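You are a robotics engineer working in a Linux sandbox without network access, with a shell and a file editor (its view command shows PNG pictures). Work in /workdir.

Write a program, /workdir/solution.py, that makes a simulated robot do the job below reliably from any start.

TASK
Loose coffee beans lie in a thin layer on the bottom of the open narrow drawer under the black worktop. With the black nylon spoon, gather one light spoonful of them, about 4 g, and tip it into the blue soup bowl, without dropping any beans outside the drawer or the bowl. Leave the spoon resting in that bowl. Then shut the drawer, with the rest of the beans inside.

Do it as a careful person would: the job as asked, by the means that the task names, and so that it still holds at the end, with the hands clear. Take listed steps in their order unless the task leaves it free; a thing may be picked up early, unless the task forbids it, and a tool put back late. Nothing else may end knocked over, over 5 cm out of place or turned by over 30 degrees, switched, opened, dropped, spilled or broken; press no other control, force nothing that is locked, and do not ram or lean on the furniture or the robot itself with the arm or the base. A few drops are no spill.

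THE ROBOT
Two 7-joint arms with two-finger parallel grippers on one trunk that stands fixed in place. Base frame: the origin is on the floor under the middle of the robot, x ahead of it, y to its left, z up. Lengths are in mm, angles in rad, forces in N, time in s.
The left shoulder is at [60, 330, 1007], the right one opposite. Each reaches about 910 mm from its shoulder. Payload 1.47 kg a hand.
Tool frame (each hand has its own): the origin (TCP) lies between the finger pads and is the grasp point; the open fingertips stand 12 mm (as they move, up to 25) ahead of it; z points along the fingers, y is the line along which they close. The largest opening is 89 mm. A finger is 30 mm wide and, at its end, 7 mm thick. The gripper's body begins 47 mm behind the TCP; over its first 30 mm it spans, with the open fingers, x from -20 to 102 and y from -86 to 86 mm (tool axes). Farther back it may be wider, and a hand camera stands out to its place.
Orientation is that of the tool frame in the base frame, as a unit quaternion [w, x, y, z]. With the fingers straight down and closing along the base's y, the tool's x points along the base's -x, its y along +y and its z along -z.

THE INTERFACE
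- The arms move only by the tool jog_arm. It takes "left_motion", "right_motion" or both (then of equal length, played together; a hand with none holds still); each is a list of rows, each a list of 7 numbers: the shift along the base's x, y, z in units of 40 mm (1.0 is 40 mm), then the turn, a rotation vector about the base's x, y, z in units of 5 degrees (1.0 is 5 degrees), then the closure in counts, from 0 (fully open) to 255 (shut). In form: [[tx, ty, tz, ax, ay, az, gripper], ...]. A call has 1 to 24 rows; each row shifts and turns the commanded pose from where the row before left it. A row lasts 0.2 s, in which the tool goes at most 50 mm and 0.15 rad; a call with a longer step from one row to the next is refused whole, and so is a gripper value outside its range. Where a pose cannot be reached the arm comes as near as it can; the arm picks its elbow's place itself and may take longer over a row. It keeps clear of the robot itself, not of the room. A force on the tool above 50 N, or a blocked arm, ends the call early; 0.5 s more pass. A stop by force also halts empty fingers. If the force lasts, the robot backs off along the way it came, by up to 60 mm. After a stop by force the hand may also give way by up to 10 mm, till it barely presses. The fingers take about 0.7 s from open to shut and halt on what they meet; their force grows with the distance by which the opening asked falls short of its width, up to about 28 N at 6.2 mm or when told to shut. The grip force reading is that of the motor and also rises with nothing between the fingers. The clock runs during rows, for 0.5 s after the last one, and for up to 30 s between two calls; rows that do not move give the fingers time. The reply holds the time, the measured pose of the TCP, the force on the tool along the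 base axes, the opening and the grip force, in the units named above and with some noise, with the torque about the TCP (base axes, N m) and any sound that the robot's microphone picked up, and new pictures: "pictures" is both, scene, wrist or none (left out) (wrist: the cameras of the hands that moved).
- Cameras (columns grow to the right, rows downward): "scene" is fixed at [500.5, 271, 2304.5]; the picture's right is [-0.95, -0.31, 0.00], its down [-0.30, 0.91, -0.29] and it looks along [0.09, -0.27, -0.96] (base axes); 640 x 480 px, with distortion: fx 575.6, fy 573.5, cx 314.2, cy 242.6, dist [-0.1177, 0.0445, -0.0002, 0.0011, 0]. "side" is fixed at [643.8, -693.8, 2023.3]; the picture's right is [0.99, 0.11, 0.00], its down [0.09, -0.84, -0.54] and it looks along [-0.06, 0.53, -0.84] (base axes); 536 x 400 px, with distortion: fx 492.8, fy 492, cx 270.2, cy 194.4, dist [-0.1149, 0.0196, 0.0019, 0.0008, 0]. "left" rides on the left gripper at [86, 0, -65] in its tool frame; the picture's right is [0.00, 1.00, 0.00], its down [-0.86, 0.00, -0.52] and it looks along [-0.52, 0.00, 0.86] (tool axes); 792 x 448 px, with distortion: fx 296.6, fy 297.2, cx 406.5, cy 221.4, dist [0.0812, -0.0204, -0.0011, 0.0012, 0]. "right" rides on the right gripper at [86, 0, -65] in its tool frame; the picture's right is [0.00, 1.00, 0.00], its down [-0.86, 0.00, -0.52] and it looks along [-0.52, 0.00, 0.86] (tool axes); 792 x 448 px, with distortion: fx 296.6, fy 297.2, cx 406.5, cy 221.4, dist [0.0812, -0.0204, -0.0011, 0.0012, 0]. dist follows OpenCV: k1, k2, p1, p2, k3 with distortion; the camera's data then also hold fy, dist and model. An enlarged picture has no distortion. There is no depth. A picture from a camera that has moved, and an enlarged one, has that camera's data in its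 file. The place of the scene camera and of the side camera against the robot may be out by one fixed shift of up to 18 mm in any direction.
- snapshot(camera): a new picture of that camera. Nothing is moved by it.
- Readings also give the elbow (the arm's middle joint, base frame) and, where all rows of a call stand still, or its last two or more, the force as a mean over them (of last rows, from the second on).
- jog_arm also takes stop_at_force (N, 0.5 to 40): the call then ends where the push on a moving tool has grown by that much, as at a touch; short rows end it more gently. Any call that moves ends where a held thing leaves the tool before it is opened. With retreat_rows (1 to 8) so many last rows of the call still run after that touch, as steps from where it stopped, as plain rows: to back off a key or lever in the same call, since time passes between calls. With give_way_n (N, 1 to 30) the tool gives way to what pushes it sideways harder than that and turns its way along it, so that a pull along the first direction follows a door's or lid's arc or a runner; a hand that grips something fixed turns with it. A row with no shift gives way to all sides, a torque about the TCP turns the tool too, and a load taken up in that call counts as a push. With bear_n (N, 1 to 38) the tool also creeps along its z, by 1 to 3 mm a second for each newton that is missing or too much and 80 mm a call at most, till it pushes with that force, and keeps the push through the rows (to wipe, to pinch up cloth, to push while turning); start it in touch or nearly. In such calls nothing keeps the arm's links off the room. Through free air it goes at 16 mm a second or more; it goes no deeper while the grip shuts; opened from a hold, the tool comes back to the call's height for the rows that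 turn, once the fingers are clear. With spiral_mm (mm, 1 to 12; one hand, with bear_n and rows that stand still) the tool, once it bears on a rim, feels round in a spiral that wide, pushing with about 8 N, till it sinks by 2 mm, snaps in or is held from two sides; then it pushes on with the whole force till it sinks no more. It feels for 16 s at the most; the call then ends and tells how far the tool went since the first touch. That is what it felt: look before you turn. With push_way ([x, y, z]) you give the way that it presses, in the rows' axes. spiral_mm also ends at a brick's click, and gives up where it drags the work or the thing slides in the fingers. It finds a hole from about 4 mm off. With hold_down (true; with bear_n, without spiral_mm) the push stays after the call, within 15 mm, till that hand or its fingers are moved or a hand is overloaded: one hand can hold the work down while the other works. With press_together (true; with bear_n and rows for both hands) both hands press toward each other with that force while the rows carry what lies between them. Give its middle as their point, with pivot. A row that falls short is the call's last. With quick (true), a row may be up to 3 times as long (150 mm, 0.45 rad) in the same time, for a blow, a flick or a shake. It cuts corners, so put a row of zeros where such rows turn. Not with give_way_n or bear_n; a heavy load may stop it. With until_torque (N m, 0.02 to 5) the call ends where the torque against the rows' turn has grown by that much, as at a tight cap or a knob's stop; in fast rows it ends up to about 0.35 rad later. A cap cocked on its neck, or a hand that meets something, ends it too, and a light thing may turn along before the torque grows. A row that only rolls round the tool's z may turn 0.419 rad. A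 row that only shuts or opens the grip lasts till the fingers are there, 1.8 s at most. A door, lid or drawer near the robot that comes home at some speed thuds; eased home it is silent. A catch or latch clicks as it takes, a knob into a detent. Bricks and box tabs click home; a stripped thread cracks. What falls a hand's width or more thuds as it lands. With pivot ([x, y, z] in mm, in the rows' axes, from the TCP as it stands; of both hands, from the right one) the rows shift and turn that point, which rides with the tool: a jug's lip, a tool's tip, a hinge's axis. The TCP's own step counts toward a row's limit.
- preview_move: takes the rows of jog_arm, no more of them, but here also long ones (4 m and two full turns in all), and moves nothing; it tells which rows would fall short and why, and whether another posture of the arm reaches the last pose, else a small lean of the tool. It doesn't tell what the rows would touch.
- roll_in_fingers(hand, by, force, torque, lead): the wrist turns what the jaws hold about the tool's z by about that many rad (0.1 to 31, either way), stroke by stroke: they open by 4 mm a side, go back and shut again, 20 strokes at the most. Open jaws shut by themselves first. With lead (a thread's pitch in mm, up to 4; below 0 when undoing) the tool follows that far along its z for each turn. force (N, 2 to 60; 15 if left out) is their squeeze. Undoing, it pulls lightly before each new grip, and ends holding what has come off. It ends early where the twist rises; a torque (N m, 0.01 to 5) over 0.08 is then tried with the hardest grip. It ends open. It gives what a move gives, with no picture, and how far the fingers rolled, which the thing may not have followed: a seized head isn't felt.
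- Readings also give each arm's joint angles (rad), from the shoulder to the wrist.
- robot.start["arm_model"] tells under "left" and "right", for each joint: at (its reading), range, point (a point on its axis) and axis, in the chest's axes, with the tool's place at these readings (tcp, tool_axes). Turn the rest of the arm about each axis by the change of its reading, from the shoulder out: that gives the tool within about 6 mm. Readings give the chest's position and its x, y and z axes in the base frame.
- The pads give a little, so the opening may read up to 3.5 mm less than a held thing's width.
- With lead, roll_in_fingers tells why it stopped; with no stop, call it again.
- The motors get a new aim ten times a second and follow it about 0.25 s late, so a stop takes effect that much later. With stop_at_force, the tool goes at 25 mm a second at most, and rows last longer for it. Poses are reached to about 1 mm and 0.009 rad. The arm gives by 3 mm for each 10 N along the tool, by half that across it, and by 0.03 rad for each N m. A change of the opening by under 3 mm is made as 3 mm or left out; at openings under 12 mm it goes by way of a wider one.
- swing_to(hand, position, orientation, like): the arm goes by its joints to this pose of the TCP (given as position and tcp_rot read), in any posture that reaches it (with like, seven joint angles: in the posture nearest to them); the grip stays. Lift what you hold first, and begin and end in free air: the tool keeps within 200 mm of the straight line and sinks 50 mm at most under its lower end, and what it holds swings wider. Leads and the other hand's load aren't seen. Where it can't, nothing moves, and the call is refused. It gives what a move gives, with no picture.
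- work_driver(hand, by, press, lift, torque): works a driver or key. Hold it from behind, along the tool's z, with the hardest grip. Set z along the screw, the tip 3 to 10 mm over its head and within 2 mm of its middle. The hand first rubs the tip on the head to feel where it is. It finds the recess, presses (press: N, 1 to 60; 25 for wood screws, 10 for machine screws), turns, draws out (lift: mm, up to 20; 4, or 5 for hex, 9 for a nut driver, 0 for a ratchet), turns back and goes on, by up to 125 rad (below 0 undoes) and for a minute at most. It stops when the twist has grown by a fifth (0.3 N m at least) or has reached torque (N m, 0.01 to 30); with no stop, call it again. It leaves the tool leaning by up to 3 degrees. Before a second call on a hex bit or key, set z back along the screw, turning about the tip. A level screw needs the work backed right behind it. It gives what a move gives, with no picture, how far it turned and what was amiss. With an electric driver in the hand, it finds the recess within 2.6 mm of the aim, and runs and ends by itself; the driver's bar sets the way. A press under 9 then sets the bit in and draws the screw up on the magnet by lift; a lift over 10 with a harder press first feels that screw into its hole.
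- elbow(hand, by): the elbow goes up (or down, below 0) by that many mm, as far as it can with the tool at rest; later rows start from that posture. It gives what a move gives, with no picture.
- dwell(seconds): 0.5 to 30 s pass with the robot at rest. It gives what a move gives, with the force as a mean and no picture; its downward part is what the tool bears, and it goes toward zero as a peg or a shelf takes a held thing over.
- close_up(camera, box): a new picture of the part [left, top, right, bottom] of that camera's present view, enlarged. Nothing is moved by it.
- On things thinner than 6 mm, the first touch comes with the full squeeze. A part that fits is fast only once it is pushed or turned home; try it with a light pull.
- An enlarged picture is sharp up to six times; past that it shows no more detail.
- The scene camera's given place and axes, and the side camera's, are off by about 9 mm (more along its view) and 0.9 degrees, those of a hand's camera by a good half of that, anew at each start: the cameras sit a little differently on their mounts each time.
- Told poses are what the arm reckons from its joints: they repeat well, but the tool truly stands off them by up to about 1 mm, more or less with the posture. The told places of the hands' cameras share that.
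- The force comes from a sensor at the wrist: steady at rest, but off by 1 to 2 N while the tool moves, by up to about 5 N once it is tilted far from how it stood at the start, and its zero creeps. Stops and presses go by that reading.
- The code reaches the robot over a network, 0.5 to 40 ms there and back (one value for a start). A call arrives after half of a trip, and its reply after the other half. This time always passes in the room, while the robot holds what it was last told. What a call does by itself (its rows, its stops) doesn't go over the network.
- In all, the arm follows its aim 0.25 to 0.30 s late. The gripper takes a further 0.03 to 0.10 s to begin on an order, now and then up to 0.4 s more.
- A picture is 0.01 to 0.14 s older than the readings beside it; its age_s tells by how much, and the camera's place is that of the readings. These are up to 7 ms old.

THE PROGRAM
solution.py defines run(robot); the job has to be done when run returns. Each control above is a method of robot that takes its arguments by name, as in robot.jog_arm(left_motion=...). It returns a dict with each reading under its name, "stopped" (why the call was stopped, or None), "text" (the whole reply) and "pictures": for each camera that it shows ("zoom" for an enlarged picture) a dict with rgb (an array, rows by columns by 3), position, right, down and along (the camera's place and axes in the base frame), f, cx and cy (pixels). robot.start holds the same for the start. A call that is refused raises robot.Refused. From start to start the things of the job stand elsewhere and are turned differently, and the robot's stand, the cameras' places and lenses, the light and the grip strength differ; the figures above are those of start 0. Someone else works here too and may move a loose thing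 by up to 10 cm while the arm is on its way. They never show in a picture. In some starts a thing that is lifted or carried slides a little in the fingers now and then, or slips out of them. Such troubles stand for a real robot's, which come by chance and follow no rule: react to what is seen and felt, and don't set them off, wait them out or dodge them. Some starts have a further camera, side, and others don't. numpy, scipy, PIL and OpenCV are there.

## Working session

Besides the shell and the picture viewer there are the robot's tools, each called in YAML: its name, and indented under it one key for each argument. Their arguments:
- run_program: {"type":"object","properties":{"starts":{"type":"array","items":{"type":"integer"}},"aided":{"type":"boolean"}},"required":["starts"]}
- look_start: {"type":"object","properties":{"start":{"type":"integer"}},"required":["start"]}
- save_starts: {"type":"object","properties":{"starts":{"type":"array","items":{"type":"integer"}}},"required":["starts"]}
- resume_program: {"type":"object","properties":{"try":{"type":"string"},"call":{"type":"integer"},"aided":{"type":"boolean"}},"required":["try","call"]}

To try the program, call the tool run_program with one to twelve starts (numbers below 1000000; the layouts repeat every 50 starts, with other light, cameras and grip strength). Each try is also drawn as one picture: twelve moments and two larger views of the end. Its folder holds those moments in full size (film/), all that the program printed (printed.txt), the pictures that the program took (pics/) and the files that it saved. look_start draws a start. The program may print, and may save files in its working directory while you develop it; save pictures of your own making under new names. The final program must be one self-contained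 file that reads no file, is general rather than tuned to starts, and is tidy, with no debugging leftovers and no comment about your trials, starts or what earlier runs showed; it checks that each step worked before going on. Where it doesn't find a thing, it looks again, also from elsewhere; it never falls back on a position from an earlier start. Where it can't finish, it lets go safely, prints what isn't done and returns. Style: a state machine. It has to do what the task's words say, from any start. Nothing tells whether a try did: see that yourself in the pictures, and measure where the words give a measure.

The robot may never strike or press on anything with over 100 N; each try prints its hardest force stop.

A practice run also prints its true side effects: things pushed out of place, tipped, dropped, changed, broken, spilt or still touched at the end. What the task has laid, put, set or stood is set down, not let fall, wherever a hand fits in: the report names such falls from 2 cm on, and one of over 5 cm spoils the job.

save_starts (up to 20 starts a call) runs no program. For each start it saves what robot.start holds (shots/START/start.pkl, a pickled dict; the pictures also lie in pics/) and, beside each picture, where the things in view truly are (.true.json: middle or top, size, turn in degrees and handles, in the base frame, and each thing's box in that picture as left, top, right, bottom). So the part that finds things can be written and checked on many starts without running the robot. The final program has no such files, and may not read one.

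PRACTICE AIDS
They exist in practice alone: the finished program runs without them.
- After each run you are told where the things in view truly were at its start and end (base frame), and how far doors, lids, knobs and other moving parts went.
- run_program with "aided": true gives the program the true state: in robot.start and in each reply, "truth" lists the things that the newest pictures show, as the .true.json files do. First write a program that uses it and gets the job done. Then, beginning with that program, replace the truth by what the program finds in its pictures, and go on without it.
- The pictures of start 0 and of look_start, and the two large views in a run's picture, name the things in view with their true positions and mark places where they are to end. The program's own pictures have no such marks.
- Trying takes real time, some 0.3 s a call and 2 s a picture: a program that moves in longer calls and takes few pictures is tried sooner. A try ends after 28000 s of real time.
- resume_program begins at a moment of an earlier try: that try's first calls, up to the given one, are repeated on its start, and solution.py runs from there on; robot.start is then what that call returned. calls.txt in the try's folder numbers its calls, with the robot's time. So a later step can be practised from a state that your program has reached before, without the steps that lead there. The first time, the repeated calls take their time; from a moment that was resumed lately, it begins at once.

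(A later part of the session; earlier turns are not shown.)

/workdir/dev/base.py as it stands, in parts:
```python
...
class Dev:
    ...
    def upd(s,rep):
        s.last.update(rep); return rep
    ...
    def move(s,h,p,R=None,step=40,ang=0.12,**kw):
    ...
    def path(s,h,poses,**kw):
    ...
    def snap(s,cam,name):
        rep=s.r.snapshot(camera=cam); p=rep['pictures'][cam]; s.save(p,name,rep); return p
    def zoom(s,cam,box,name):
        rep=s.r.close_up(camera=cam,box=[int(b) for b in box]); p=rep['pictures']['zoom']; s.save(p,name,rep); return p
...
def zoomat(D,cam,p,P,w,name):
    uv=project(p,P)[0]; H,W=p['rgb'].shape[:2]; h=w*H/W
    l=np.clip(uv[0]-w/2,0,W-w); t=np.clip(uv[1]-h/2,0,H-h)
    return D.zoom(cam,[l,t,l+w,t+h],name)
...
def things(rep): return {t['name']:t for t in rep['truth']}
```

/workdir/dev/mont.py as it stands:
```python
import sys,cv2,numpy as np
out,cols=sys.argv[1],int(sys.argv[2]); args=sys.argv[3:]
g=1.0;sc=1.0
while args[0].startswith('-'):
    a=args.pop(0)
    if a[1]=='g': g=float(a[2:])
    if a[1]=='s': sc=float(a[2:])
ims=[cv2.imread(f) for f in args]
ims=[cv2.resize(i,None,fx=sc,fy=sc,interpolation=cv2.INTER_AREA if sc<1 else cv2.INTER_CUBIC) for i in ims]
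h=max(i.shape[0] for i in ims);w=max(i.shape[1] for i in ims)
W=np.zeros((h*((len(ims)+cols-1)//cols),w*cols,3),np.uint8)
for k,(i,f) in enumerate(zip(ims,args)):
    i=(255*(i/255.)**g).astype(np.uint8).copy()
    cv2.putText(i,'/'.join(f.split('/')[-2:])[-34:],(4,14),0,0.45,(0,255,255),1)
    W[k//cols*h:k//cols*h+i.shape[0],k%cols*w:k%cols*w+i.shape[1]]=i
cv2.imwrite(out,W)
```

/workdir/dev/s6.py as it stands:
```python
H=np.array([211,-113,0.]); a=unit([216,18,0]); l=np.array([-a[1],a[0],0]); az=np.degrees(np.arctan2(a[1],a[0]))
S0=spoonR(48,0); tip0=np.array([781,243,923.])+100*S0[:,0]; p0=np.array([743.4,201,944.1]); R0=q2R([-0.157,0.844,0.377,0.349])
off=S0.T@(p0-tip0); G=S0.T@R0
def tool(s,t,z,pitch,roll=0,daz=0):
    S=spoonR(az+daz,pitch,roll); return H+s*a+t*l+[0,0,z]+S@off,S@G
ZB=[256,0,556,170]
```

View /workdir/pics/a.png

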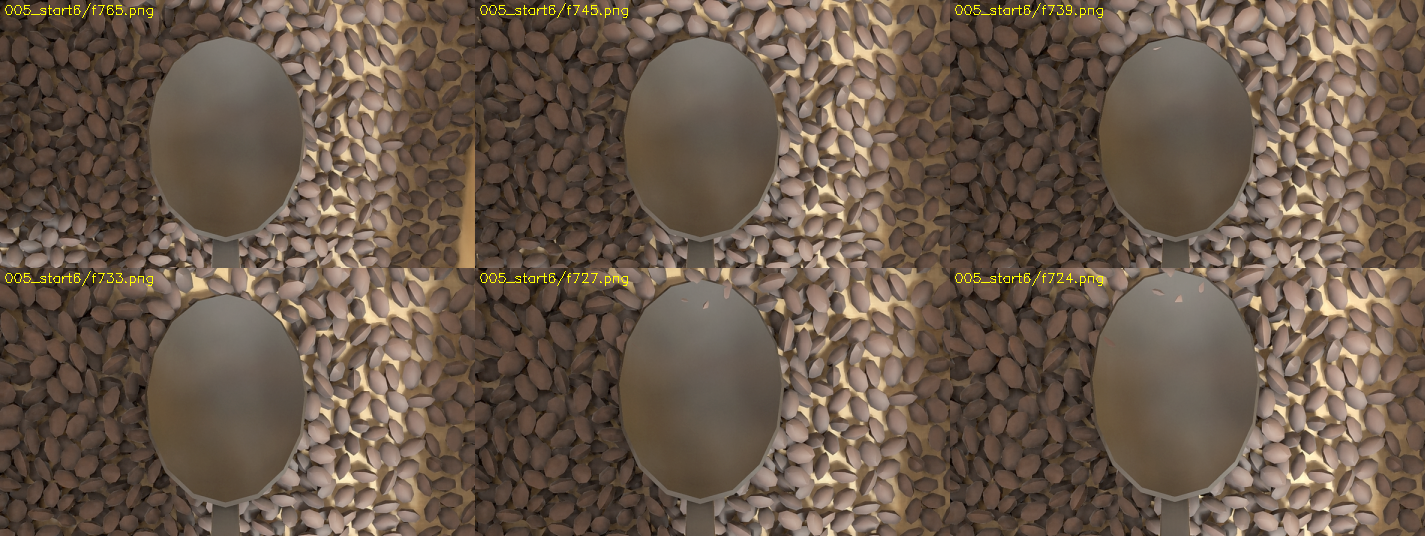

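```bash
cd /workdir && cat > dev/e4.py <<'E'
def run(robot):
    D=Dev(robot); D.grip['left']=255; D.cmd['left']=tool(280,0,765,30)
    t0=time.time()
    def show(n):
        D.zoom('left',ZB,n); t=things(D.last).get('nylon spoon'); print(n,t['centre'],t['tilt'],t['foot_top_z'])
    D.move('left',*tool(260,0,750,30),step=8)
    D.move('left',*tool(290,0,734,30),step=5); show('g1')
    D.move('left',*tool(330,0,734,30),step=8); show('g2')
    D.move('left',*tool(370,0,734,30),step=8); show('g3')
    D.path('left',[tool(370+2*k,0,734+max(0,k-4)*0.7,30-2*k) for k in range(1,11)]); show('g4')
    D.path('left',[tool(390,0,738+3*k,10-1*k) for k in range(1,11)]); show('g5')
    D.move('left',*tool(380,0,840,0),step=8); show('g6')
    print('wall',time.time()-t0)
E
cat dev/base.py dev/kin.py dev/s6.py dev/e4.py > solution.py
```

```text
(no output)
```

resume_program:
  try: "005_start6"
  call: 23
  aided: true

```text
start 6: the program ran to its end; ended at 39 s after 13 calls; force stops 0; side effects: spilled 11 ml or g; pan spoon is still touched; something was spilt; picture: runs/006_start6/film.png
truly, at the start (base frame, mm): nylon spoon middle [781.0, 243.0, 919.0], turned -42.0 degrees; narrow cabinet drawer middle [427.0, -95.0, 767.0], slid to 420.0 (shut 0.0, open 430.0); soup bowl middle [757.0, -125.0, 943.0], turned 139.0 degrees
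truly, at the end (base frame, mm): nylon spoon middle [489.0, -90.0, 836.0], turned -85.0 degrees; narrow cabinet drawer middle [427.0, -95.0, 767.0], slid to 420.0 (shut 0.0, open 430.0); soup bowl middle [757.0, -125.0, 943.0], turned 139.0 degrees; dishwasher start button middle [584.0, 129.0, 805.0], slid to -0.0 (shut 0.0, open 2.0); dishwasher dry button middle [581.0, 163.0, 805.0], slid to -0.0 (shut 0.0, open 2.0); dishwasher cycle button middle [579.0, 193.0, 812.0], slid to -0.0 (shut 0.0, open 2.0); front left burner knob middle [610.0, -421.0, 842.0], turned to 0.0 degrees (shut 0.0, open 200.0); striped tea towel middle [564.0, -421.0, 609.0], its own corners [[545.0, -335.0, 416.0], [562.0, -506.0, 411.0], [575.0, -510.0, 473.0], [573.0, -334.0, 477.0]], 8% lying open; back left burner knob middle [616.0, -497.0, 842.0], turned to 0.0 degrees (shut 0.0, open 200.0)
truly, parts that move: narrow cabinet drawer slides from 0 (shut) to 430 (open) mm: 420 at the start, 420 to 420 on the way, 420 at the end; dishwasher cycle button slides from 0 (shut) to 2 (open) mm: -0 at the start, -0 to -0 on the way, -0 at the end; dishwasher dry button slides from 0 (shut) to 2 (open) mm: -0 at the start, -0 to -0 on the way, -0 at the end; dishwasher start button slides from 0 (shut) to 2 (open) mm: -0 at the start, -0 to -0 on the way, -0 at the end; foil box lid turns from 0 (shut) to 130 (open) degrees: 58 at the start, 58 to 58 on the way, 58 at the end; front left burner knob turns from 0 (shut) to 200 (open) degrees: 0 at the start, 0 to 0 on the way, 0 at the end; back left burner knob turns from 0 (shut) to 200 (open) degrees: 0 at the start, 0 to 0 on the way, 0 at the end; narrow cabinet door turns from 0 (shut) to 100 (open) degrees: 0 at the start, 0 to 0 on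 the way, 0 at the end
move left [ 345.68 -101.94  846.46] err [-0.08 -0.26 -0.86] 0.35 F [0.3, -0.1, -0.3] [0.01, 0.06, 0.02] t 26.3
move left [375.57 -99.45 830.46] err [ 1.03  0.65 -0.66] 0.46 F [-0.5, -0.1, 0.6] [0.02, -0.12, 0.02] t 28.2
g1 [413.0, -96.0, 781.0] 29 [729.0, 833.0]
move left [415.43 -96.13 830.46] err [ 0.47  0.43 -1.16] 0.24 F [0.2, -0.1, 0.0] [0.01, 0.06, 0.02] t 29.8
g2 [452.0, -93.0, 781.0] 29 [728.0, 833.0]
move left [455.3  -92.8  830.46] err [ 0.2   0.7  -1.16] 0.24 F [-0.6, 0.2, -0.3] [-0.04, -0.04, 0.01] t 31.6
g3 [492.0, -89.0, 781.0] 29 [728.0, 833.0]
path left 10 [449.85 -93.26 786.13] err [ 0.25  0.96 -0.83] [ 0.24 -0.33 -0.36] F [0.5, -0.3, -0.4] [0.02, 0.1, 0.05] t 34.1
g4 [500.0, -88.0, 752.0] 9 [731.0, 772.0]
path left 10 [443.83 -93.76 789.1 ] err [ 0.27  0.26 -0.8 ] [-0.02 -0.35 -0.33] F [-0.2, -0.4, -0.4] [0.03, -0.01, 0.06] t 36.7
g5 [500.0, -89.0, 764.0] 1 [759.0, 769.0]
move left [433.87 -94.59 861.1 ] err [-0.27  0.59 -0.5 ] 0.41 F [-0.1, 0.2, -0.7] [-0.03, -0.03, 0.0] t 39.2
g6 [489.0, -90.0, 836.0] 1 [831.0, 841.0]
wall 91.81091785430908
```

```bash
cd /workdir && R=runs/006_start6; python3 dev/mont.py pics/a.png 3 -g0.7 -s0.6 $R/g?.png
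```

```text
(no output)
```

View /workdir/pics/a.png

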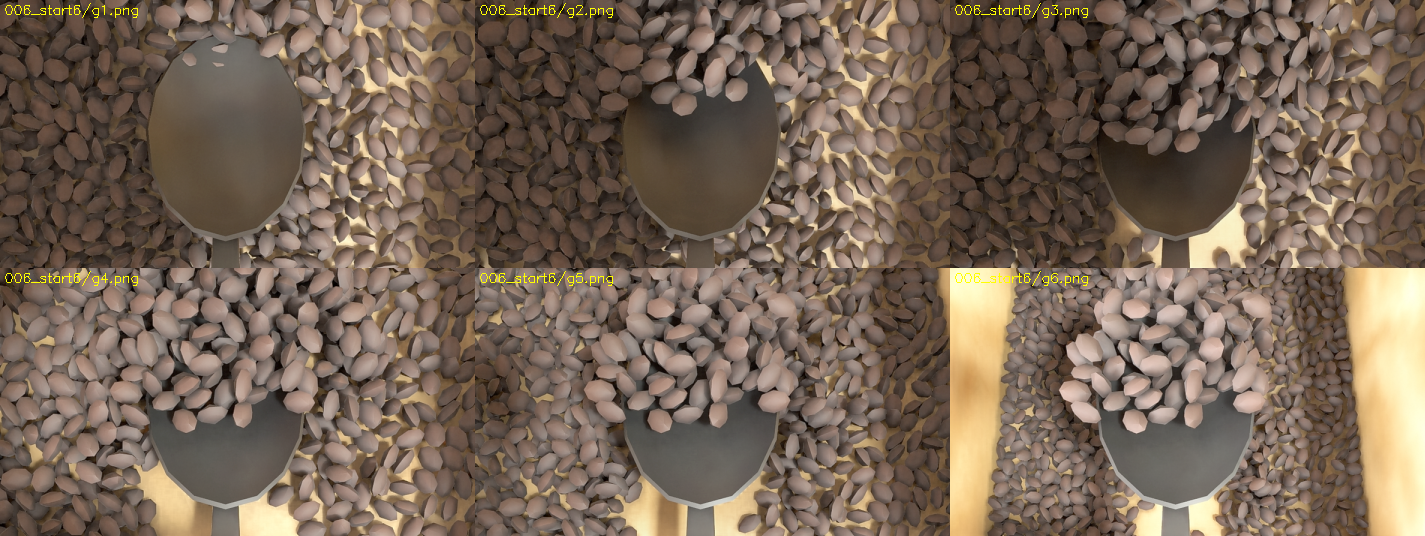

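```bash
cd /workdir && tail -2 runs/006_start6/calls.txt; cat > dev/e5.py <<'E'
def run(robot):
    D=Dev(robot); D.grip['left']=255; D.cmd['left']=tool(380,0,840,0)
    t0=time.time()
    def show(n):
        D.zoom('left',ZB,n); t=things(D.last).get('nylon spoon'); print(n,t['centre'],t['tilt'],t['foot_top_z'])
    D.move('left',*tool(370,0,880,-15),step=6,ang=0.03); show('h1')
    D.path('left',[tool(370+6*(-1)**k,0,880,-15) for k in range(10)]+[tool(370,0,880,-15)]); show('h2')
    D.path('left',[tool(370+15*(-1)**k,0,880,-15) for k in range(10)]+[tool(370,0,880,-15)]); show('h3')
    D.move('left',*tool(370,0,880,-25),step=6,ang=0.03); show('h4')
    D.move('left',*tool(340,0,780,10),step=10,ang=0.05); show('h5')
    for i,p in enumerate((20,30,40,50)):
        D.move('left',*tool(340,0,770,p),step=10,ang=0.04); show(f'h{6+i}')
    print('wall',time.time()-t0)
E
cat dev/base.py dev/kin.py dev/s6.py dev/e5.py > solution.py
```

```text
35 39.2 s jog_arm
36 39.3 s close_up
```

resume_program:
  try: "006_start6"
  call: 36
  aided: true

```text
start 6: the program ran to its end; ended at 58 s after 18 calls; force stops 0; side effects: pan spoon is still touched; picture: runs/007_start6/film.png
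truly, at the start (base frame, mm): nylon spoon middle [781.0, 243.0, 919.0], turned -42.0 degrees; narrow cabinet drawer middle [427.0, -95.0, 767.0], slid to 420.0 (shut 0.0, open 430.0); soup bowl middle [757.0, -125.0, 943.0], turned 139.0 degrees
truly, at the end (base frame, mm): nylon spoon middle [483.0, -91.0, 844.0], turned -85.0 degrees; narrow cabinet drawer middle [427.0, -95.0, 767.0], slid to 420.3 (shut 0.0, open 430.0); soup bowl middle [757.0, -125.0, 943.0], turned 139.0 degrees; dishwasher start button middle [584.0, 129.0, 805.0], slid to -0.0 (shut 0.0, open 2.0); dishwasher cycle button middle [579.0, 193.0, 812.0], slid to -0.0 (shut 0.0, open 2.0); front left burner knob middle [610.0, -421.0, 842.0], turned to 0.0 degrees (shut 0.0, open 200.0); back left burner knob middle [616.0, -497.0, 842.0], turned to 0.0 degrees (shut 0.0, open 200.0)
truly, parts that move: narrow cabinet drawer slides from 0 (shut) to 430 (open) mm: 420 at the start, 420 to 420.3 on the way, 420.3 at the end; dishwasher start button slides from 0 (shut) to 2 (open) mm: -0 at the start, -0 to -0 on the way, -0 at the end; dishwasher dry button slides from 0 (shut) to 2 (open) mm: -0 at the start, -0 to -0 on the way, -0 at the end; dishwasher cycle button slides from 0 (shut) to 2 (open) mm: -0 at the start, -0 to -0 on the way, -0 at the end; front left burner knob turns from 0 (shut) to 200 (open) degrees: 0 at the start, 0 to 0 on the way, 0 at the end; back left burner knob turns from 0 (shut) to 200 (open) degrees: 0 at the start, 0 to 0 on the way, 0 at the end; narrow cabinet door turns from 0 (shut) to 100 (open) degrees: 0 at the start, 0 to 0 on the way, 0 at the end
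move left [423.77 -95.43 859.91] err [0.63 0.33 0.39] 0.39 F [0.3, -0.3, -0.5] [0.01, 0.01, 0.08] t 41.6
h1 [484.0, -90.0, 851.0] 15 [820.0, 881.0]
path left 11 [423.77 -95.43 859.91] err [ 0.63  0.63 -0.41] [ 0.18 -0.07 -0.33] F [0.5, 0.3, -0.4] [-0.04, 0.03, 0.0] t 44.4
h2 [484.0, -90.0, 850.0] 15 [819.0, 880.0]
path left 11 [423.77 -95.43 859.91] err [ 0.43  0.13 -0.11] [ 0.08 -0.08 -0.39] F [0.6, 0.4, -0.3] [-0.05, 0.04, 0.0] t 47.3
h3 [484.0, -91.0, 850.0] 15 [820.0, 880.0]
move left [429.62 -94.94 833.04] err [ 3.28 -1.56  5.56] 0.71 F [0.0, 0.2, -0.3] [-0.03, -0.01, 0.01] t 49.1
h4 [493.0, -91.0, 840.0] 26 [793.0, 887.0]
move left [400.03 -97.41 827.93] err [-0.13  0.01 -0.23] 0.4 F [0.3, 0.1, -0.5] [-0.01, 0.02, 0.02] t 52.2
h5 [450.0, -93.0, 794.0] 9 [774.0, 815.0]
move left [410.6  -96.53 843.31] err [-0.7   0.03 -0.81] 0.7 F [-0.2, 0.1, -0.1] [-0.03, 0.0, 0.0] t 53.8
h6 [454.0, -94.0, 801.0] 20 [763.0, 838.0]
move left [425.4  -95.3  866.46] err [ 0.   -0.4  -0.96] 0.5 F [-0.2, -0.2, -0.6] [0.02, -0.04, 0.02] t 55.4
h7 [462.0, -93.0, 816.0] 30 [763.0, 869.0]
move left [443.98 -93.75 886.68] err [-0.48 -0.25 -0.98] 0.66 F [-0.2, -0.2, -0.1] [0.02, -0.01, 0.0] t 56.9
h8 [471.0, -92.0, 831.0] 39 [764.0, 898.0]
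move left [465.78 -91.93 903.35] err [-0.58 -0.47 -1.15] 0.51 F [-0.2, -0.7, -0.7] [0.08, 0.0, -0.01] t 58.5
h9 [483.0, -91.0, 844.0] 49 [765.0, 922.0]
wall 106.2717661857605
```

```bash
cd /workdir && R=runs/007_start6; python3 dev/mont.py pics/a.png 3 -g0.7 -s0.6 $R/h?.png
```

```text
(no output)
```

View /workdir/pics/a.png

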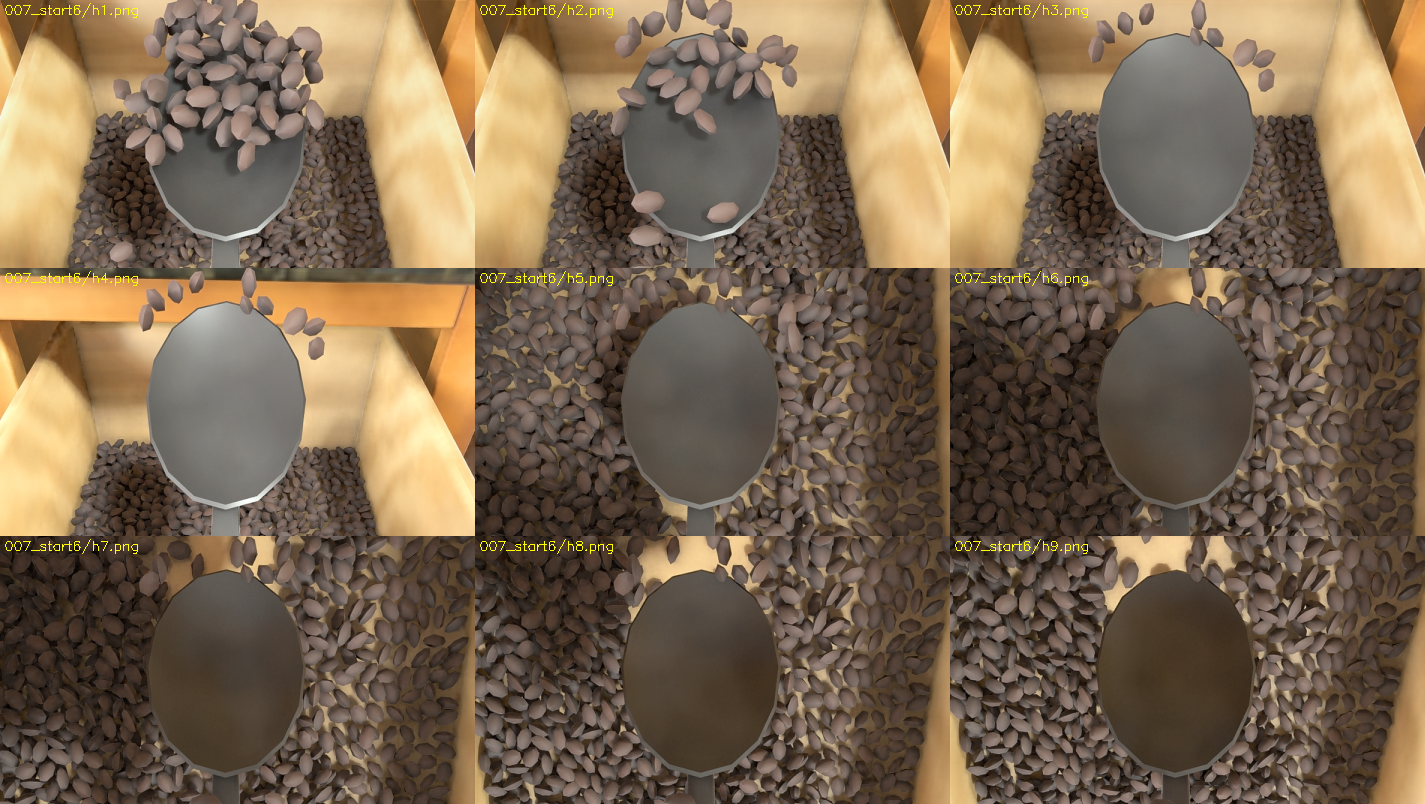

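```bash
cd /workdir && cat >> dev/base.py <<'E'
def ease(n): 
    u=np.arange(1,n+1)/n; return u*u*(3-2*u)
E
cat > dev/e6.py <<'E'
ZB=[226,0,586,204]
def run(robot):
    D=Dev(robot); D.grip['left']=255; D.cmd['left']=tool(380,0,840,0)
    t0=time.time()
    def show(n):
        D.zoom('left',ZB,n); t=things(D.last).get('nylon spoon'); print(n,t['centre'],t['tilt'],t['foot_top_z'])
    def glide(A,B,n):
        A=np.array(A,float);B=np.array(B,float); D.path('left',[tool(*(A+(B-A)*u)) for u in ease(n)])
    show('i0')
    D.upd(robot.dwell(seconds=3)); show('i1')
    P=D.snap('side','side'); zoomat(D,'side',P,H+345*a+[0,0,840],80,'i2')
    glide((380,0,840,0),(370,0,1000,0),20); show('i3')
    glide((370,0,1000,0),(575,-57,1000,0),24); show('i4')
    glide((575,-57,1000,0),(570,-57,945,20),16); show('i5')
    glide((570,-57,945,20),(560,-57,940,35),10); show('i6')
    glide((560,-57,940,35),(555,-57,940,45),10); show('i7')
    D.snap('left','full')
    zoomat(D,'side',P,[757,-125,930],80,'i8')
    print('wall',time.time()-t0)
E
cat dev/base.py dev/kin.py dev/s6.py dev/e6.py > solution.py; ls runs | tail -1
```

```text
007_start6
```

resume_program:
  try: "006_start6"
  call: 36
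  aided: true

```text
start 6: the program ran to its end; ended at 59 s after 17 calls; force stops 0; side effects: pan spoon is still touched; picture: runs/008_start6/film.png
truly, at the start (base frame, mm): nylon spoon middle [781.0, 243.0, 919.0], turned -42.0 degrees; narrow cabinet drawer middle [427.0, -95.0, 767.0], slid to 420.0 (shut 0.0, open 430.0); soup bowl middle [757.0, -125.0, 943.0], turned 139.0 degrees
truly, at the end (base frame, mm): nylon spoon middle [688.0, -129.0, 979.0], turned -85.0 degrees; narrow cabinet drawer middle [427.0, -95.0, 767.0], slid to 420.0 (shut 0.0, open 430.0); soup bowl middle [757.0, -125.0, 943.0], turned 139.0 degrees; front left burner knob middle [610.0, -421.0, 842.0], turned to 0.0 degrees (shut 0.0, open 200.0); dishwasher start button middle [584.0, 129.0, 805.0], slid to -0.0 (shut 0.0, open 2.0); oil bottle middle [995.0, -158.0, 1021.0], turned -75.0 degrees; cooking spray can middle [999.0, -64.0, 1021.0], turned -125.0 degrees; lid middle [995.0, -158.0, 1121.0], turned -75.0 degrees; dishwasher dry button middle [581.0, 163.0, 805.0], slid to -0.0 (shut 0.0, open 2.0); sea salt canister middle [986.0, 34.0, 1023.0], turned -127.0 degrees; spray can cap middle [999.0, -64.0, 1144.0], turned -125.0 degrees; dishwasher cycle button middle [579.0, 193.0, 812.0], slid to -0.0 (shut 0.0, open 2.0); back left burner knob middle [616.0, -497.0, 842.0], turned to 0.0 degrees (shut 0.0, open 200.0); burner grate middle [942.0, -426.0, 937.0], turned -85.0 degrees
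truly, parts that move: narrow cabinet drawer slides from 0 (shut) to 430 (open) mm: 420 at the start, 420 to 420 on the way, 420 at the end; dishwasher start button slides from 0 (shut) to 2 (open) mm: -0 at the start, -0 to -0 on the way, -0 at the end; dishwasher dry button slides from 0 (shut) to 2 (open) mm: -0 at the start, -0 to -0 on the way, -0 at the end; dishwasher cycle button slides from 0 (shut) to 2 (open) mm: -0 at the start, -0 to -0 on the way, -0 at the end; front left burner knob turns from 0 (shut) to 200 (open) degrees: 0 at the start, 0 to 0 on the way, 0 at the end; back left burner knob turns from 0 (shut) to 200 (open) degrees: 0 at the start, 0 to 0 on the way, 0 at the end
i0 [489.0, -90.0, 836.0] 1 [831.0, 841.0]
i1 [489.0, -90.0, 836.0] 1 [831.0, 841.0]
path left 20 [ 423.9   -95.42 1021.1 ] err [ 0.5   0.42 -1.  ] [-0.02 -0.25 -0.33] F [0.2, -0.1, -0.3] [0.0, 0.04, 0.05] t 47.4
i3 [480.0, -91.0, 996.0] 0 [991.0, 1001.0]
path left 24 [ 632.93 -135.2  1021.1 ] err [ 0.87  0.1  -0.6 ] [-0.02 -0.25 -0.33] F [0.2, -0.1, -0.8] [0.0, -0.02, 0.04] t 52.8
i4 [690.0, -131.0, 996.0] 0 [991.0, 1001.0]
path left 16 [ 644.54 -134.23 1018.31] err [ 0.96  0.93 -1.51] [-0.37 -0.14 -0.25] F [-0.1, -0.5, -0.4] [0.06, 0.02, 0.04] t 56.5
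i5 [690.0, -130.0, 975.0] 20 [937.0, 1012.0]
path left 10 [ 658.22 -133.09 1046.98] err [-11.72   0.89 -23.88] [  0.73 -12.03  -0.32] F [-0.1, -0.4, -0.5] [0.04, 0.0, 0.04] t 57.9
i6 [689.0, -129.0, 979.0] 23 [936.0, 1021.0]
path left 10 [ 673.51 -131.82 1065.49] err [-27.71   0.02 -41.69] [  1.42 -22.01  -0.3 ] F [-0.2, -0.2, -0.4] [0.03, -0.01, 0.03] t 58.9
i7 [688.0, -128.0, 979.0] 23 [937.0, 1022.0]
wall 102.96926045417786
```

```bash
cd /workdir && R=runs/$(ls runs | tail -1); python3 dev/mont.py pics/a.png 3 -g0.7 -s0.6 $R/i?.png
```

```text
(no output)
```

View /workdir/pics/a.png

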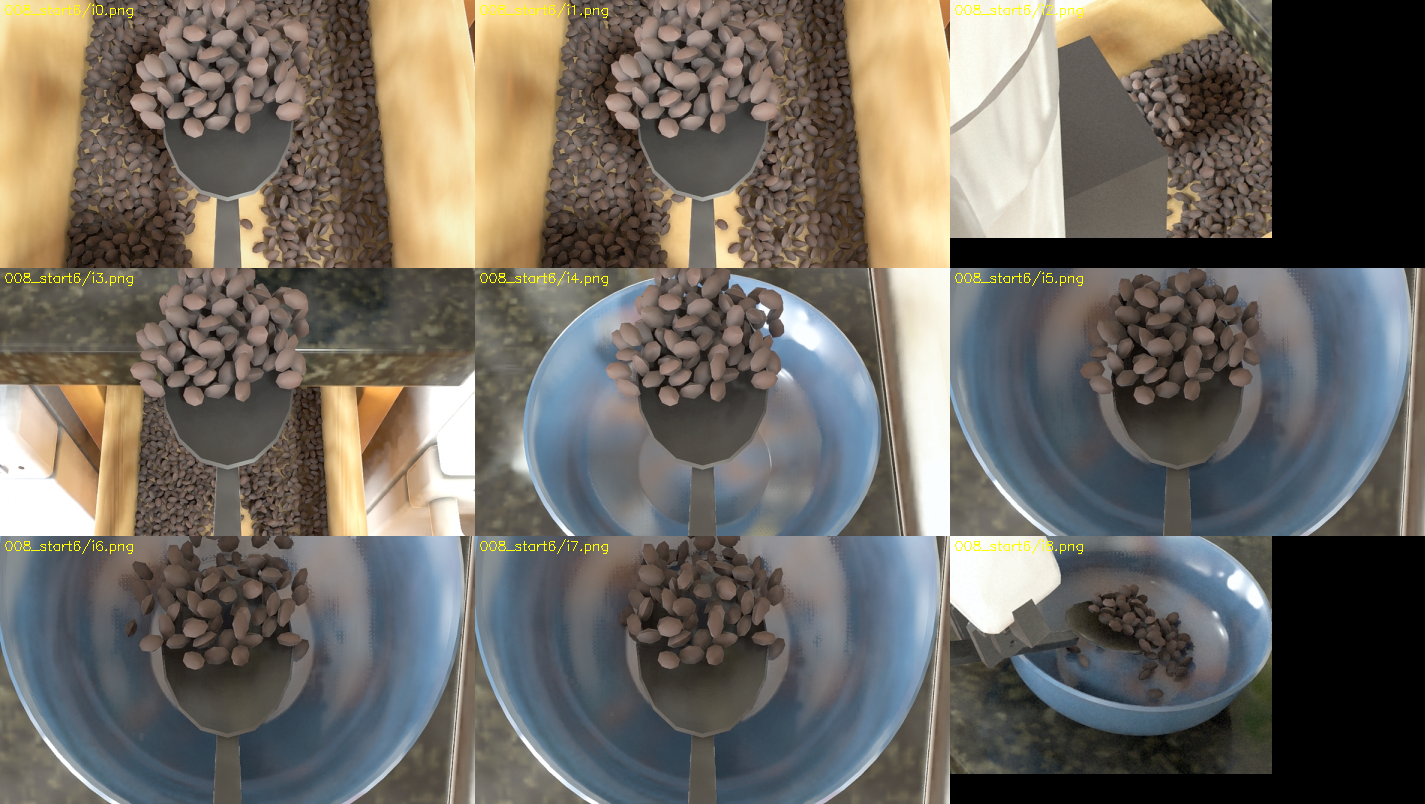

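```bash
cd /workdir && cat > dev/e7.py <<'E'
ZB=[256,0,556,170]
def run(robot):
    D=Dev(robot); D.grip['left']=255; D.cmd['left']=tool(280,0,765,30)
    t0=time.time()
    def show(n):
        D.zoom('left',ZB,n); t=things(D.last).get('nylon spoon'); print(n,t['centre'],t['tilt'],t['foot_top_z'],round(time.time()-t0))
    def gl(A,B,n,e=True):
        A=np.array(A,float);B=np.array(B,float); return [tool(*(A+(B-A)*u)) for u in (ease(n) if e else np.arange(1,n+1)/n)]
    for k,(t,daz,L,pit) in enumerate([(50,14,20,25),(-50,-14,35,20),(0,0,30,15)]):
        s0=280; c,sn=np.cos(np.radians(daz)),np.sin(np.radians(daz))
        w=lambda d,z,p:(s0+d*c,t+(d-60)*sn,z,p,0,daz)
        D.move('left',*tool(*w(-15,765,pit)),step=20)
        zf=735+max(0,22-pit)*0.15
        D.path('left',gl(w(-15,765,pit),w(0,750,pit),2,False)+gl(w(0,750,pit),w(25,zf,pit),4,False)+gl(w(25,zf,pit),w(25+L,zf,pit),int(L/7),False)+gl(w(25+L,zf,pit),w(35+L,742,8),8,False))
        D.path('left',gl(w(35+L,742,8),w(35+L,810,-5),14)); show(f'j{k}a')
        D.path('left',gl(w(35+L,810,-5),w(35+L,850,-18),10)); show(f'j{k}b')
        D.path('left',[tool(*w(35+L+2.5*(-1)**i,850,-18)) for i in range(8)]+[tool(*w(35+L,850,-18))]); show(f'j{k}c')
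        if k<2:
            D.path('left',gl(w(35+L,850,-18),w(90,790,10),8)+gl(w(90,790,10),w(90,765,50),10)); 
            D.path('left',[tool(*w(90+8*(-1)**i,765,50)) for i in range(6)]);show(f'j{k}d')
    print('wall',time.time()-t0)
E
cat dev/base.py dev/kin.py dev/s6.py dev/e7.py > solution.py
```

```text
(no output)
```

resume_program:
  try: "005_start6"
  call: 23
  aided: true

```text
start 6: the program ran to its end; ended at 82 s after 30 calls; force stops 1, the hardest at 50 N; side effects: pan spoon is still touched; narrow drawer1 is still touched; picture: runs/009_start6/film.png
truly, at the start (base frame, mm): nylon spoon middle [781.0, 243.0, 919.0], turned -42.0 degrees; narrow cabinet drawer middle [427.0, -95.0, 767.0], slid to 420.0 (shut 0.0, open 430.0); soup bowl middle [757.0, -125.0, 943.0], turned 139.0 degrees
truly, at the end (base frame, mm): nylon spoon middle [461.0, -93.0, 817.0], turned -85.0 degrees; narrow cabinet drawer middle [419.0, -96.0, 767.0], slid to 428.3 (shut 0.0, open 430.0); soup bowl middle [757.0, -125.0, 943.0], turned 139.0 degrees; dishwasher start button middle [584.0, 129.0, 805.0], slid to -0.0 (shut 0.0, open 2.0); dishwasher dry button middle [581.0, 163.0, 805.0], slid to -0.0 (shut 0.0, open 2.0); dishwasher cycle button middle [579.0, 193.0, 812.0], slid to -0.0 (shut 0.0, open 2.0); front left burner knob middle [610.0, -421.0, 842.0], turned to 0.0 degrees (shut 0.0, open 200.0); striped tea towel middle [564.0, -421.0, 609.0], its own corners [[545.0, -335.0, 416.0], [562.0, -506.0, 411.0], [575.0, -510.0, 473.0], [573.0, -334.0, 477.0]], 8% lying open
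truly, parts that move: narrow cabinet drawer slides from 0 (shut) to 430 (open) mm: 420 at the start, 420 to 428.3 on the way, 428.3 at the end; dishwasher start button slides from 0 (shut) to 2 (open) mm: -0 at the start, -0 to -0 on the way, -0 at the end; dishwasher dry button slides from 0 (shut) to 2 (open) mm: -0 at the start, -0 to -0 on the way, -0 at the end; dishwasher cycle button slides from 0 (shut) to 2 (open) mm: -0 at the start, -0 to -0 on the way, -0 at the end; front left burner knob turns from 0 (shut) to 200 (open) degrees: 0 at the start, 0 to 0 on the way, 0 at the end; back left burner knob turns from 0 (shut) to 200 (open) degrees: 0 at the start, 0 to 0 on the way, 0 at the end; narrow cabinet door turns from 0 (shut) to 100 (open) degrees: 0 at the start, 0 to 0 on the way, 0 at the end
784.0, 850.0] 70
path left 9 [392.23 -86.78 821.75] err [ 2.07 -0.32  1.85] [-0.61  1.16 -0.3 ] F [1.9, 0.6, 5.8] [-0.39, 0.98, 0.01] t 38.1
j0c [451.0, -68.0, 816.0] 17 [782.0, 849.0] 87
path left 18 [492.49 -52.72 898.35] err [ 0.61  0.42 -1.05] [-0.39 -0.24 -0.24] F [0.1, -0.4, -0.5] [0.05, 0.02, -0.01] t 42.3
path left 6 [484.91 -55.29 898.35] err [ 1.29  0.69 -1.05] [-0.39 -0.24 -0.13] F [-0.5, 0.3, -0.9] [-0.07, -0.04, 0.0] t 44.1
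j0d [503.0, -49.0, 839.0] 49 [761.0, 918.0] 123
move left [ 340.24 -100.43  838.31] err [ 0.26  0.23 -1.01] 0.36 F [0.1, -0.1, -0.7] [0.0, 0.0, 0.02] t 46.6
path left 19 [ 412.1  -112.12  784.66] err [ 1.2   0.82 -1.16] [-0.05  0.01 -0.22] F [0.2, 0.1, -0.4] [-0.02, 0.02, 0.01] t 51.0
path left 14 [ 406.47 -111.21  817.39] err [ 0.73  0.41 -1.29] [ 0.2  -0.28 -0.31] F [0.2, -0.4, -0.4] [0.02, 0.0, 0.08] t 54.3
j1a [464.0, -120.0, 797.0] 7 [782.0, 813.0] 176
STOP stopped in row 10 (left hand): the force on the tool passed its limit at 50 N (the readings are from after the stop); the commanded pose is now the measured one
path left 10 [ 408.82 -111.59  821.75] err [ 0.28  0.29 -1.35] [ 0.39  0.14 -0.67] F [1.1, -2.1, -0.9] [0.09, -0.02, 0.21] t 57.4
j1b [468.0, -122.0, 814.0] 19 [778.0, 851.0] 196
path left 9 [ 408.82 -111.59  821.75] err [ 0.48  0.39 -0.25] [-0.04 -0.03  0.02] F [0.1, 0.2, -0.5] [-0.03, -0.03, 0.02] t 59.8
j1c [469.0, -121.0, 816.0] 19 [779.0, 853.0] 213
path left 18 [ 498.53 -126.18  898.35] err [ 0.97  0.98 -0.05] [ 0.29 -0.2  -0.01] F [-0.7, 0.3, -0.7] [-0.04, -0.07, 0.0] t 64.0
path left 6 [ 490.63 -124.89  898.35] err [-0.23 -0.91 -0.05] [ 0.29 -0.2  -0.01] F [-0.4, 0.1, -0.6] [-0.01, -0.04, 0.0] t 66.6
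j1d [509.0, -128.0, 840.0] 48 [763.0, 918.0] 240
move left [ 330.02 -103.24  825.85] err [2.18 0.24 0.15] 0.13 F [0.2, 0.0, -0.4] [0.0, 0.0, 0.02] t 68.9
path left 18 [403.43 -97.13 784.66] err [ 1.17 -0.27 -0.06] [0.14 0.22 0.  ] F [0.1, 0.0, -0.5] [0.0, -0.02, 0.02] t 73.8
path left 14 [397.75 -97.6  817.39] err [ 1.45 -0.3  -0.19] [0.24 0.29 0.01] F [0.2, 0.0, -0.6] [-0.01, -0.02, 0.03] t 77.2
j2a [456.0, -93.0, 799.0] 7 [782.0, 816.0] 297
path left 10 [400.12 -97.4  821.75] err [ 2.48 -0.3   0.95] [-0.27  0.9   0.16] F [2.9, 0.0, 3.5] [-0.07, 0.73, 0.1] t 79.7
j2b [462.0, -93.0, 817.0] 19 [780.0, 854.0] 310
path left 9 [400.12 -97.4  821.75] err [ 1.78 -0.5   0.75] [-0.21  1.    0.06] F [1.3, -0.1, 3.4] [-0.08, 0.63, 0.05] t 82.1
j2c [461.0, -93.0, 817.0] 19 [780.0, 854.0] 321
wall 320.9977993965149
```

```bash
cd /workdir && R=runs/$(ls runs | tail -1); python3 dev/mont.py pics/a.png 4 -g0.7 -s0.55 $R/j??.png
```

```text
(no output)
```

View /workdir/pics/a.png

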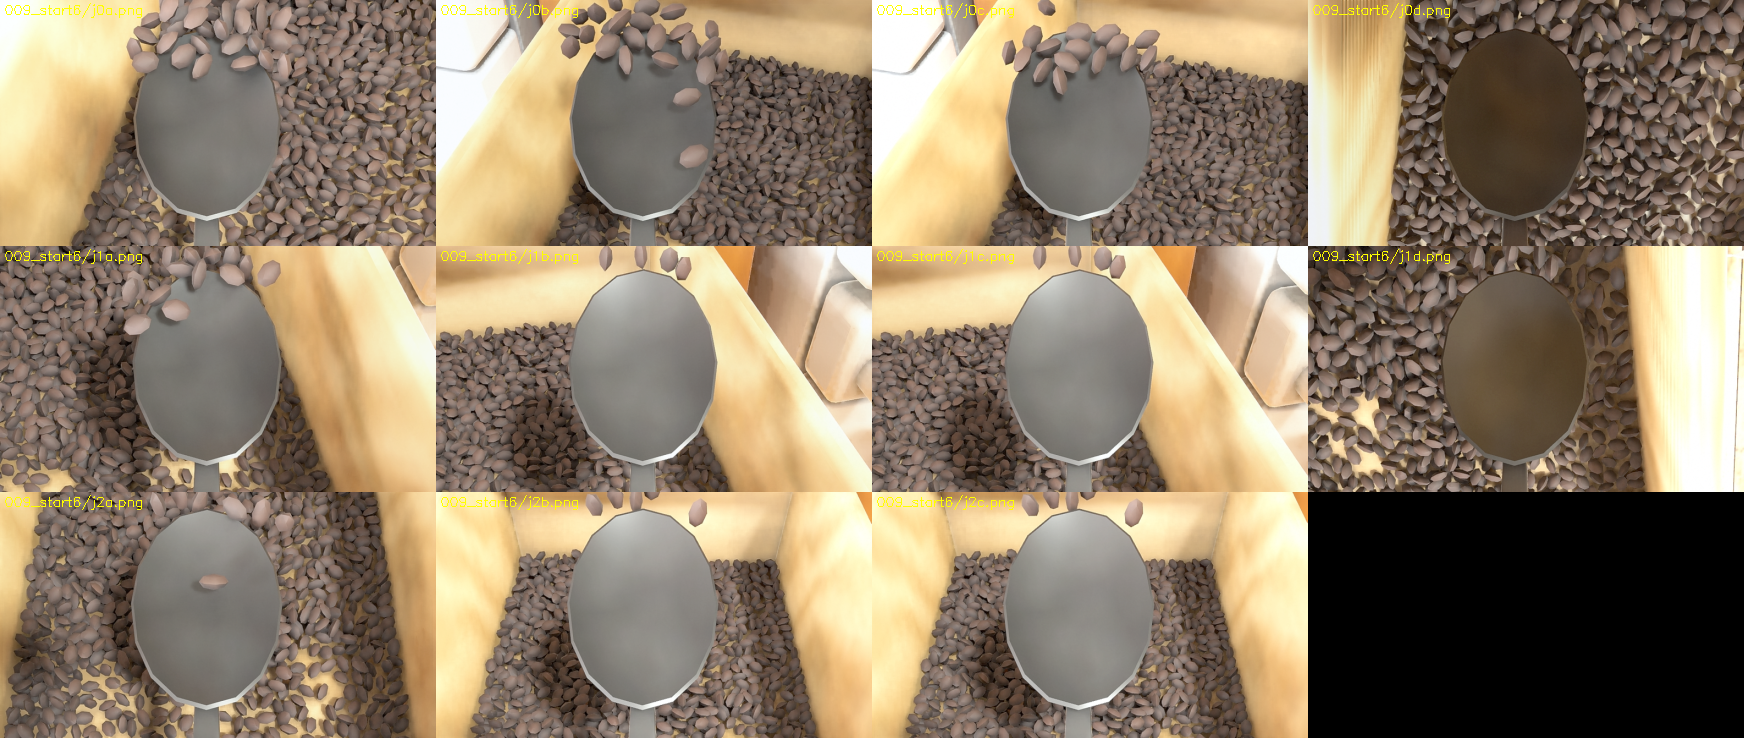

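```bash
cd /workdir && grep -n "" runs/008_start6/calls.txt | sed -n '37,60p' | tr '\n' ';'; cat > dev/e8.py <<'E'
ZB=[226,0,586,204]
def run(robot):
    D=Dev(robot); D.grip['left']=255; D.cmd['left']=tool(575,-57,1000,0)
    t0=time.time()
    def show(n):
        D.zoom('left',ZB,n); t=things(D.last).get('nylon spoon'); print(n,t['centre'],t['tilt'],t['foot_top_z'],D.last['left_joint angles'])
    def glide(A,B,n):
        A=np.array(A,float);B=np.array(B,float); D.path('left',[tool(*(A+(B-A)*u)) for u in ease(n)])
    A=(575,-57,1000,0,0,0); B=(565,-70,950,18,0,-30)
    glide(A,B,16); show('k0')
    for i,r in enumerate((20,35,50,65,80)):
        A,B=B,(565,-70,950,18,-r,-30); glide(A,B,5); show(f'k{i+1}')
    A,B=B,(565,-70,1000,10,-80,-30); glide(A,B,5)
    A,B=B,(480,-20,1010,5,0,-30); glide(A,B,12); show('k6')
    A,B=B,(540,-170,1010,10,0,-30); glide(A,B,8)
    P=D.snap('left','k7'); zoomat(D,'left',P,[757,-125,921],160,'k8')
    print('wall',time.time()-t0)
E
cat dev/base.py dev/kin.py dev/s6.py dev/e8.py > solution.py
```

```text
37:37 39.3 s close_up;38:38 42.8 s dwell;39:39 42.8 s close_up;40:40 42.8 s snapshot;41:41 42.9 s close_up;42:42 47.4 s jog_arm;43:43 47.4 s close_up;44:44 52.8 s jog_arm;45:45 52.8 s close_up;46:46 56.5 s jog_arm;47:47 56.5 s close_up;48:48 57.9 s jog_arm;49:49 57.9 s close_up;50:50 58.9 s jog_arm;51:51 58.9 s close_up;52:52 58.9 s snapshot;53:53 58.9 s close_up;
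```

resume_program:
  try: "008_start6"
  call: 45
  aided: true

```text
start 6: the program ran to its end; ended at 72 s after 18 calls; force stops 0; side effects: pan spoon is still touched; picture: runs/010_start6/film.png
truly, at the start (base frame, mm): nylon spoon middle [781.0, 243.0, 919.0], turned -42.0 degrees; narrow cabinet drawer middle [427.0, -95.0, 767.0], slid to 420.0 (shut 0.0, open 430.0); soup bowl middle [757.0, -125.0, 943.0], turned 139.0 degrees
truly, at the end (base frame, mm): nylon spoon middle [674.0, -195.0, 1023.0], turned -115.0 degrees; narrow cabinet drawer middle [427.0, -95.0, 767.0], slid to 420.0 (shut 0.0, open 430.0); soup bowl middle [757.0, -125.0, 943.0], turned 139.0 degrees; front left burner knob middle [610.0, -421.0, 842.0], turned to 0.0 degrees (shut 0.0, open 200.0); oil bottle middle [995.0, -158.0, 1021.0], turned -75.0 degrees; lid middle [995.0, -158.0, 1121.0], turned -75.0 degrees; cooking spray can middle [999.0, -64.0, 1021.0], turned -125.0 degrees; back left burner knob middle [616.0, -497.0, 842.0], turned to 0.0 degrees (shut 0.0, open 200.0); dishwasher start button middle [584.0, 129.0, 805.0], slid to -0.0 (shut 0.0, open 2.0); spray can cap middle [999.0, -64.0, 1144.0], turned -125.0 degrees; sea salt canister middle [986.0, 34.0, 1023.0], turned -127.0 degrees; burner grate middle [942.0, -426.0, 937.0], turned -85.0 degrees; dishwasher dry button middle [581.0, 163.0, 805.0], slid to -0.0 (shut 0.0, open 2.0); dishwasher cycle button middle [579.0, 193.0, 812.0], slid to -0.0 (shut 0.0, open 2.0)
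truly, parts that move: narrow cabinet drawer slides from 0 (shut) to 430 (open) mm: 420 at the start, 420 to 420 on the way, 420 at the end; dishwasher start button slides from 0 (shut) to 2 (open) mm: -0 at the start, -0 to -0 on the way, -0 at the end; dishwasher dry button slides from 0 (shut) to 2 (open) mm: -0 at the start, -0 to -0 on the way, -0 at the end; dishwasher cycle button slides from 0 (shut) to 2 (open) mm: -0 at the start, -0 to -0 on the way, -0 at the end; front left burner knob turns from 0 (shut) to 200 (open) degrees: 0 at the start, 0 to 0 on the way, 0 at the end; back left burner knob turns from 0 (shut) to 200 (open) degrees: 0 at the start, 0 to 0 on the way, 0 at the end
path left 16 [ 651.17  -75.36 1018.39] err [ 0.53 -0.14 -0.79] [-0.14 -0.34 -0.07] F [-0.1, -0.2, -0.5] [0.03, -0.01, 0.04] t 56.5
k0 [693.0, -95.0, 977.0] 17 [943.0, 1011.0] [0.63, 0.51, -0.01, 1.382, -0.113, 0.785, 0.241]
path left 5 [ 653.91  -68.66 1017.23] err [ 0.09  0.66 -0.63] [-0.28  0.08 -0.33] F [0.0, -0.3, -0.6] [0.02, -0.01, 0.05] t 58.1
k1 [692.0, -95.0, 977.0] 27 [935.0, 1020.0] [0.452, 0.475, 0.122, 1.473, 0.22, 0.688, 0.159]
path left 5 [ 655.3   -63.89 1014.85] err [ 0.1   0.09 -0.85] [-0.19 -0.3  -0.23] F [-0.2, -0.3, -0.5] [0.0, -0.04, 0.07] t 59.7
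k2 [693.0, -96.0, 978.0] 39 [931.0, 1025.0] [0.316, 0.464, 0.241, 1.546, 0.497, 0.618, 0.058]
path left 5 [ 656.01  -59.71 1011.34] err [ 0.49  0.91 -1.34] [-0.46 -0.34  0.01] F [-0.1, -0.2, -0.9] [-0.06, -0.04, 0.07] t 61.2
k3 [693.0, -96.0, 978.0] 52 [927.0, 1029.0] [0.173, 0.469, 0.37, 1.609, 0.806, 0.574, -0.075]
path left 5 [ 656.    -56.39 1006.94] err [ 0.5  -0.21 -0.54] [-0.12 -0.3  -0.15] F [0.2, 0.1, -0.7] [-0.09, -0.02, 0.05] t 62.8
k4 [693.0, -97.0, 979.0] 66 [926.0, 1033.0] [0.04, 0.494, 0.496, 1.656, 1.121, 0.571, -0.229]
path left 5 [ 655.25  -54.16 1001.96] err [ 0.85  1.06 -0.36] [-0.13 -0.49  0.14] F [0.0, 0.1, -0.6] [-0.07, -0.03, 0.06] t 64.4
k5 [694.0, -96.0, 980.0] 80 [925.0, 1035.0] [-0.075, 0.534, 0.6, 1.702, 1.442, 0.599, -0.393]
path left 5 [ 650.01  -51.69 1030.92] err [ 0.19  0.69 -0.82] [ 0.09 -0.24  0.13] F [0.1, 0.3, -0.2] [-0.03, -0.01, 0.04] t 65.9
path left 18 [ 551.69  -27.58 1044.65] err [ 0.51  0.98 -0.65] [-0.14 -0.25 -0.37] F [0.0, -0.3, -0.6] [0.01, -0.04, 0.06] t 70.1
k6 [601.0, -50.0, 1015.0] 5 [1003.0, 1027.0] [0.34, 0.028, 0.297, 2.082, -0.38, 0.361, 0.501]
path left 8 [ 627.2  -173.62 1057.93] err [ 0.2   1.02 -0.93] [-0.1  -0.43 -0.33] F [0.2, 0.1, -0.5] [-0.02, 0.01, 0.02] t 72.2
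wall 99.47263431549072
```

```bash
cd /workdir && R=runs/$(ls runs | tail -1); python3 dev/mont.py pics/a.png 3 -g0.7 -s0.6 $R/k?.png
```

```text
(no output)
```

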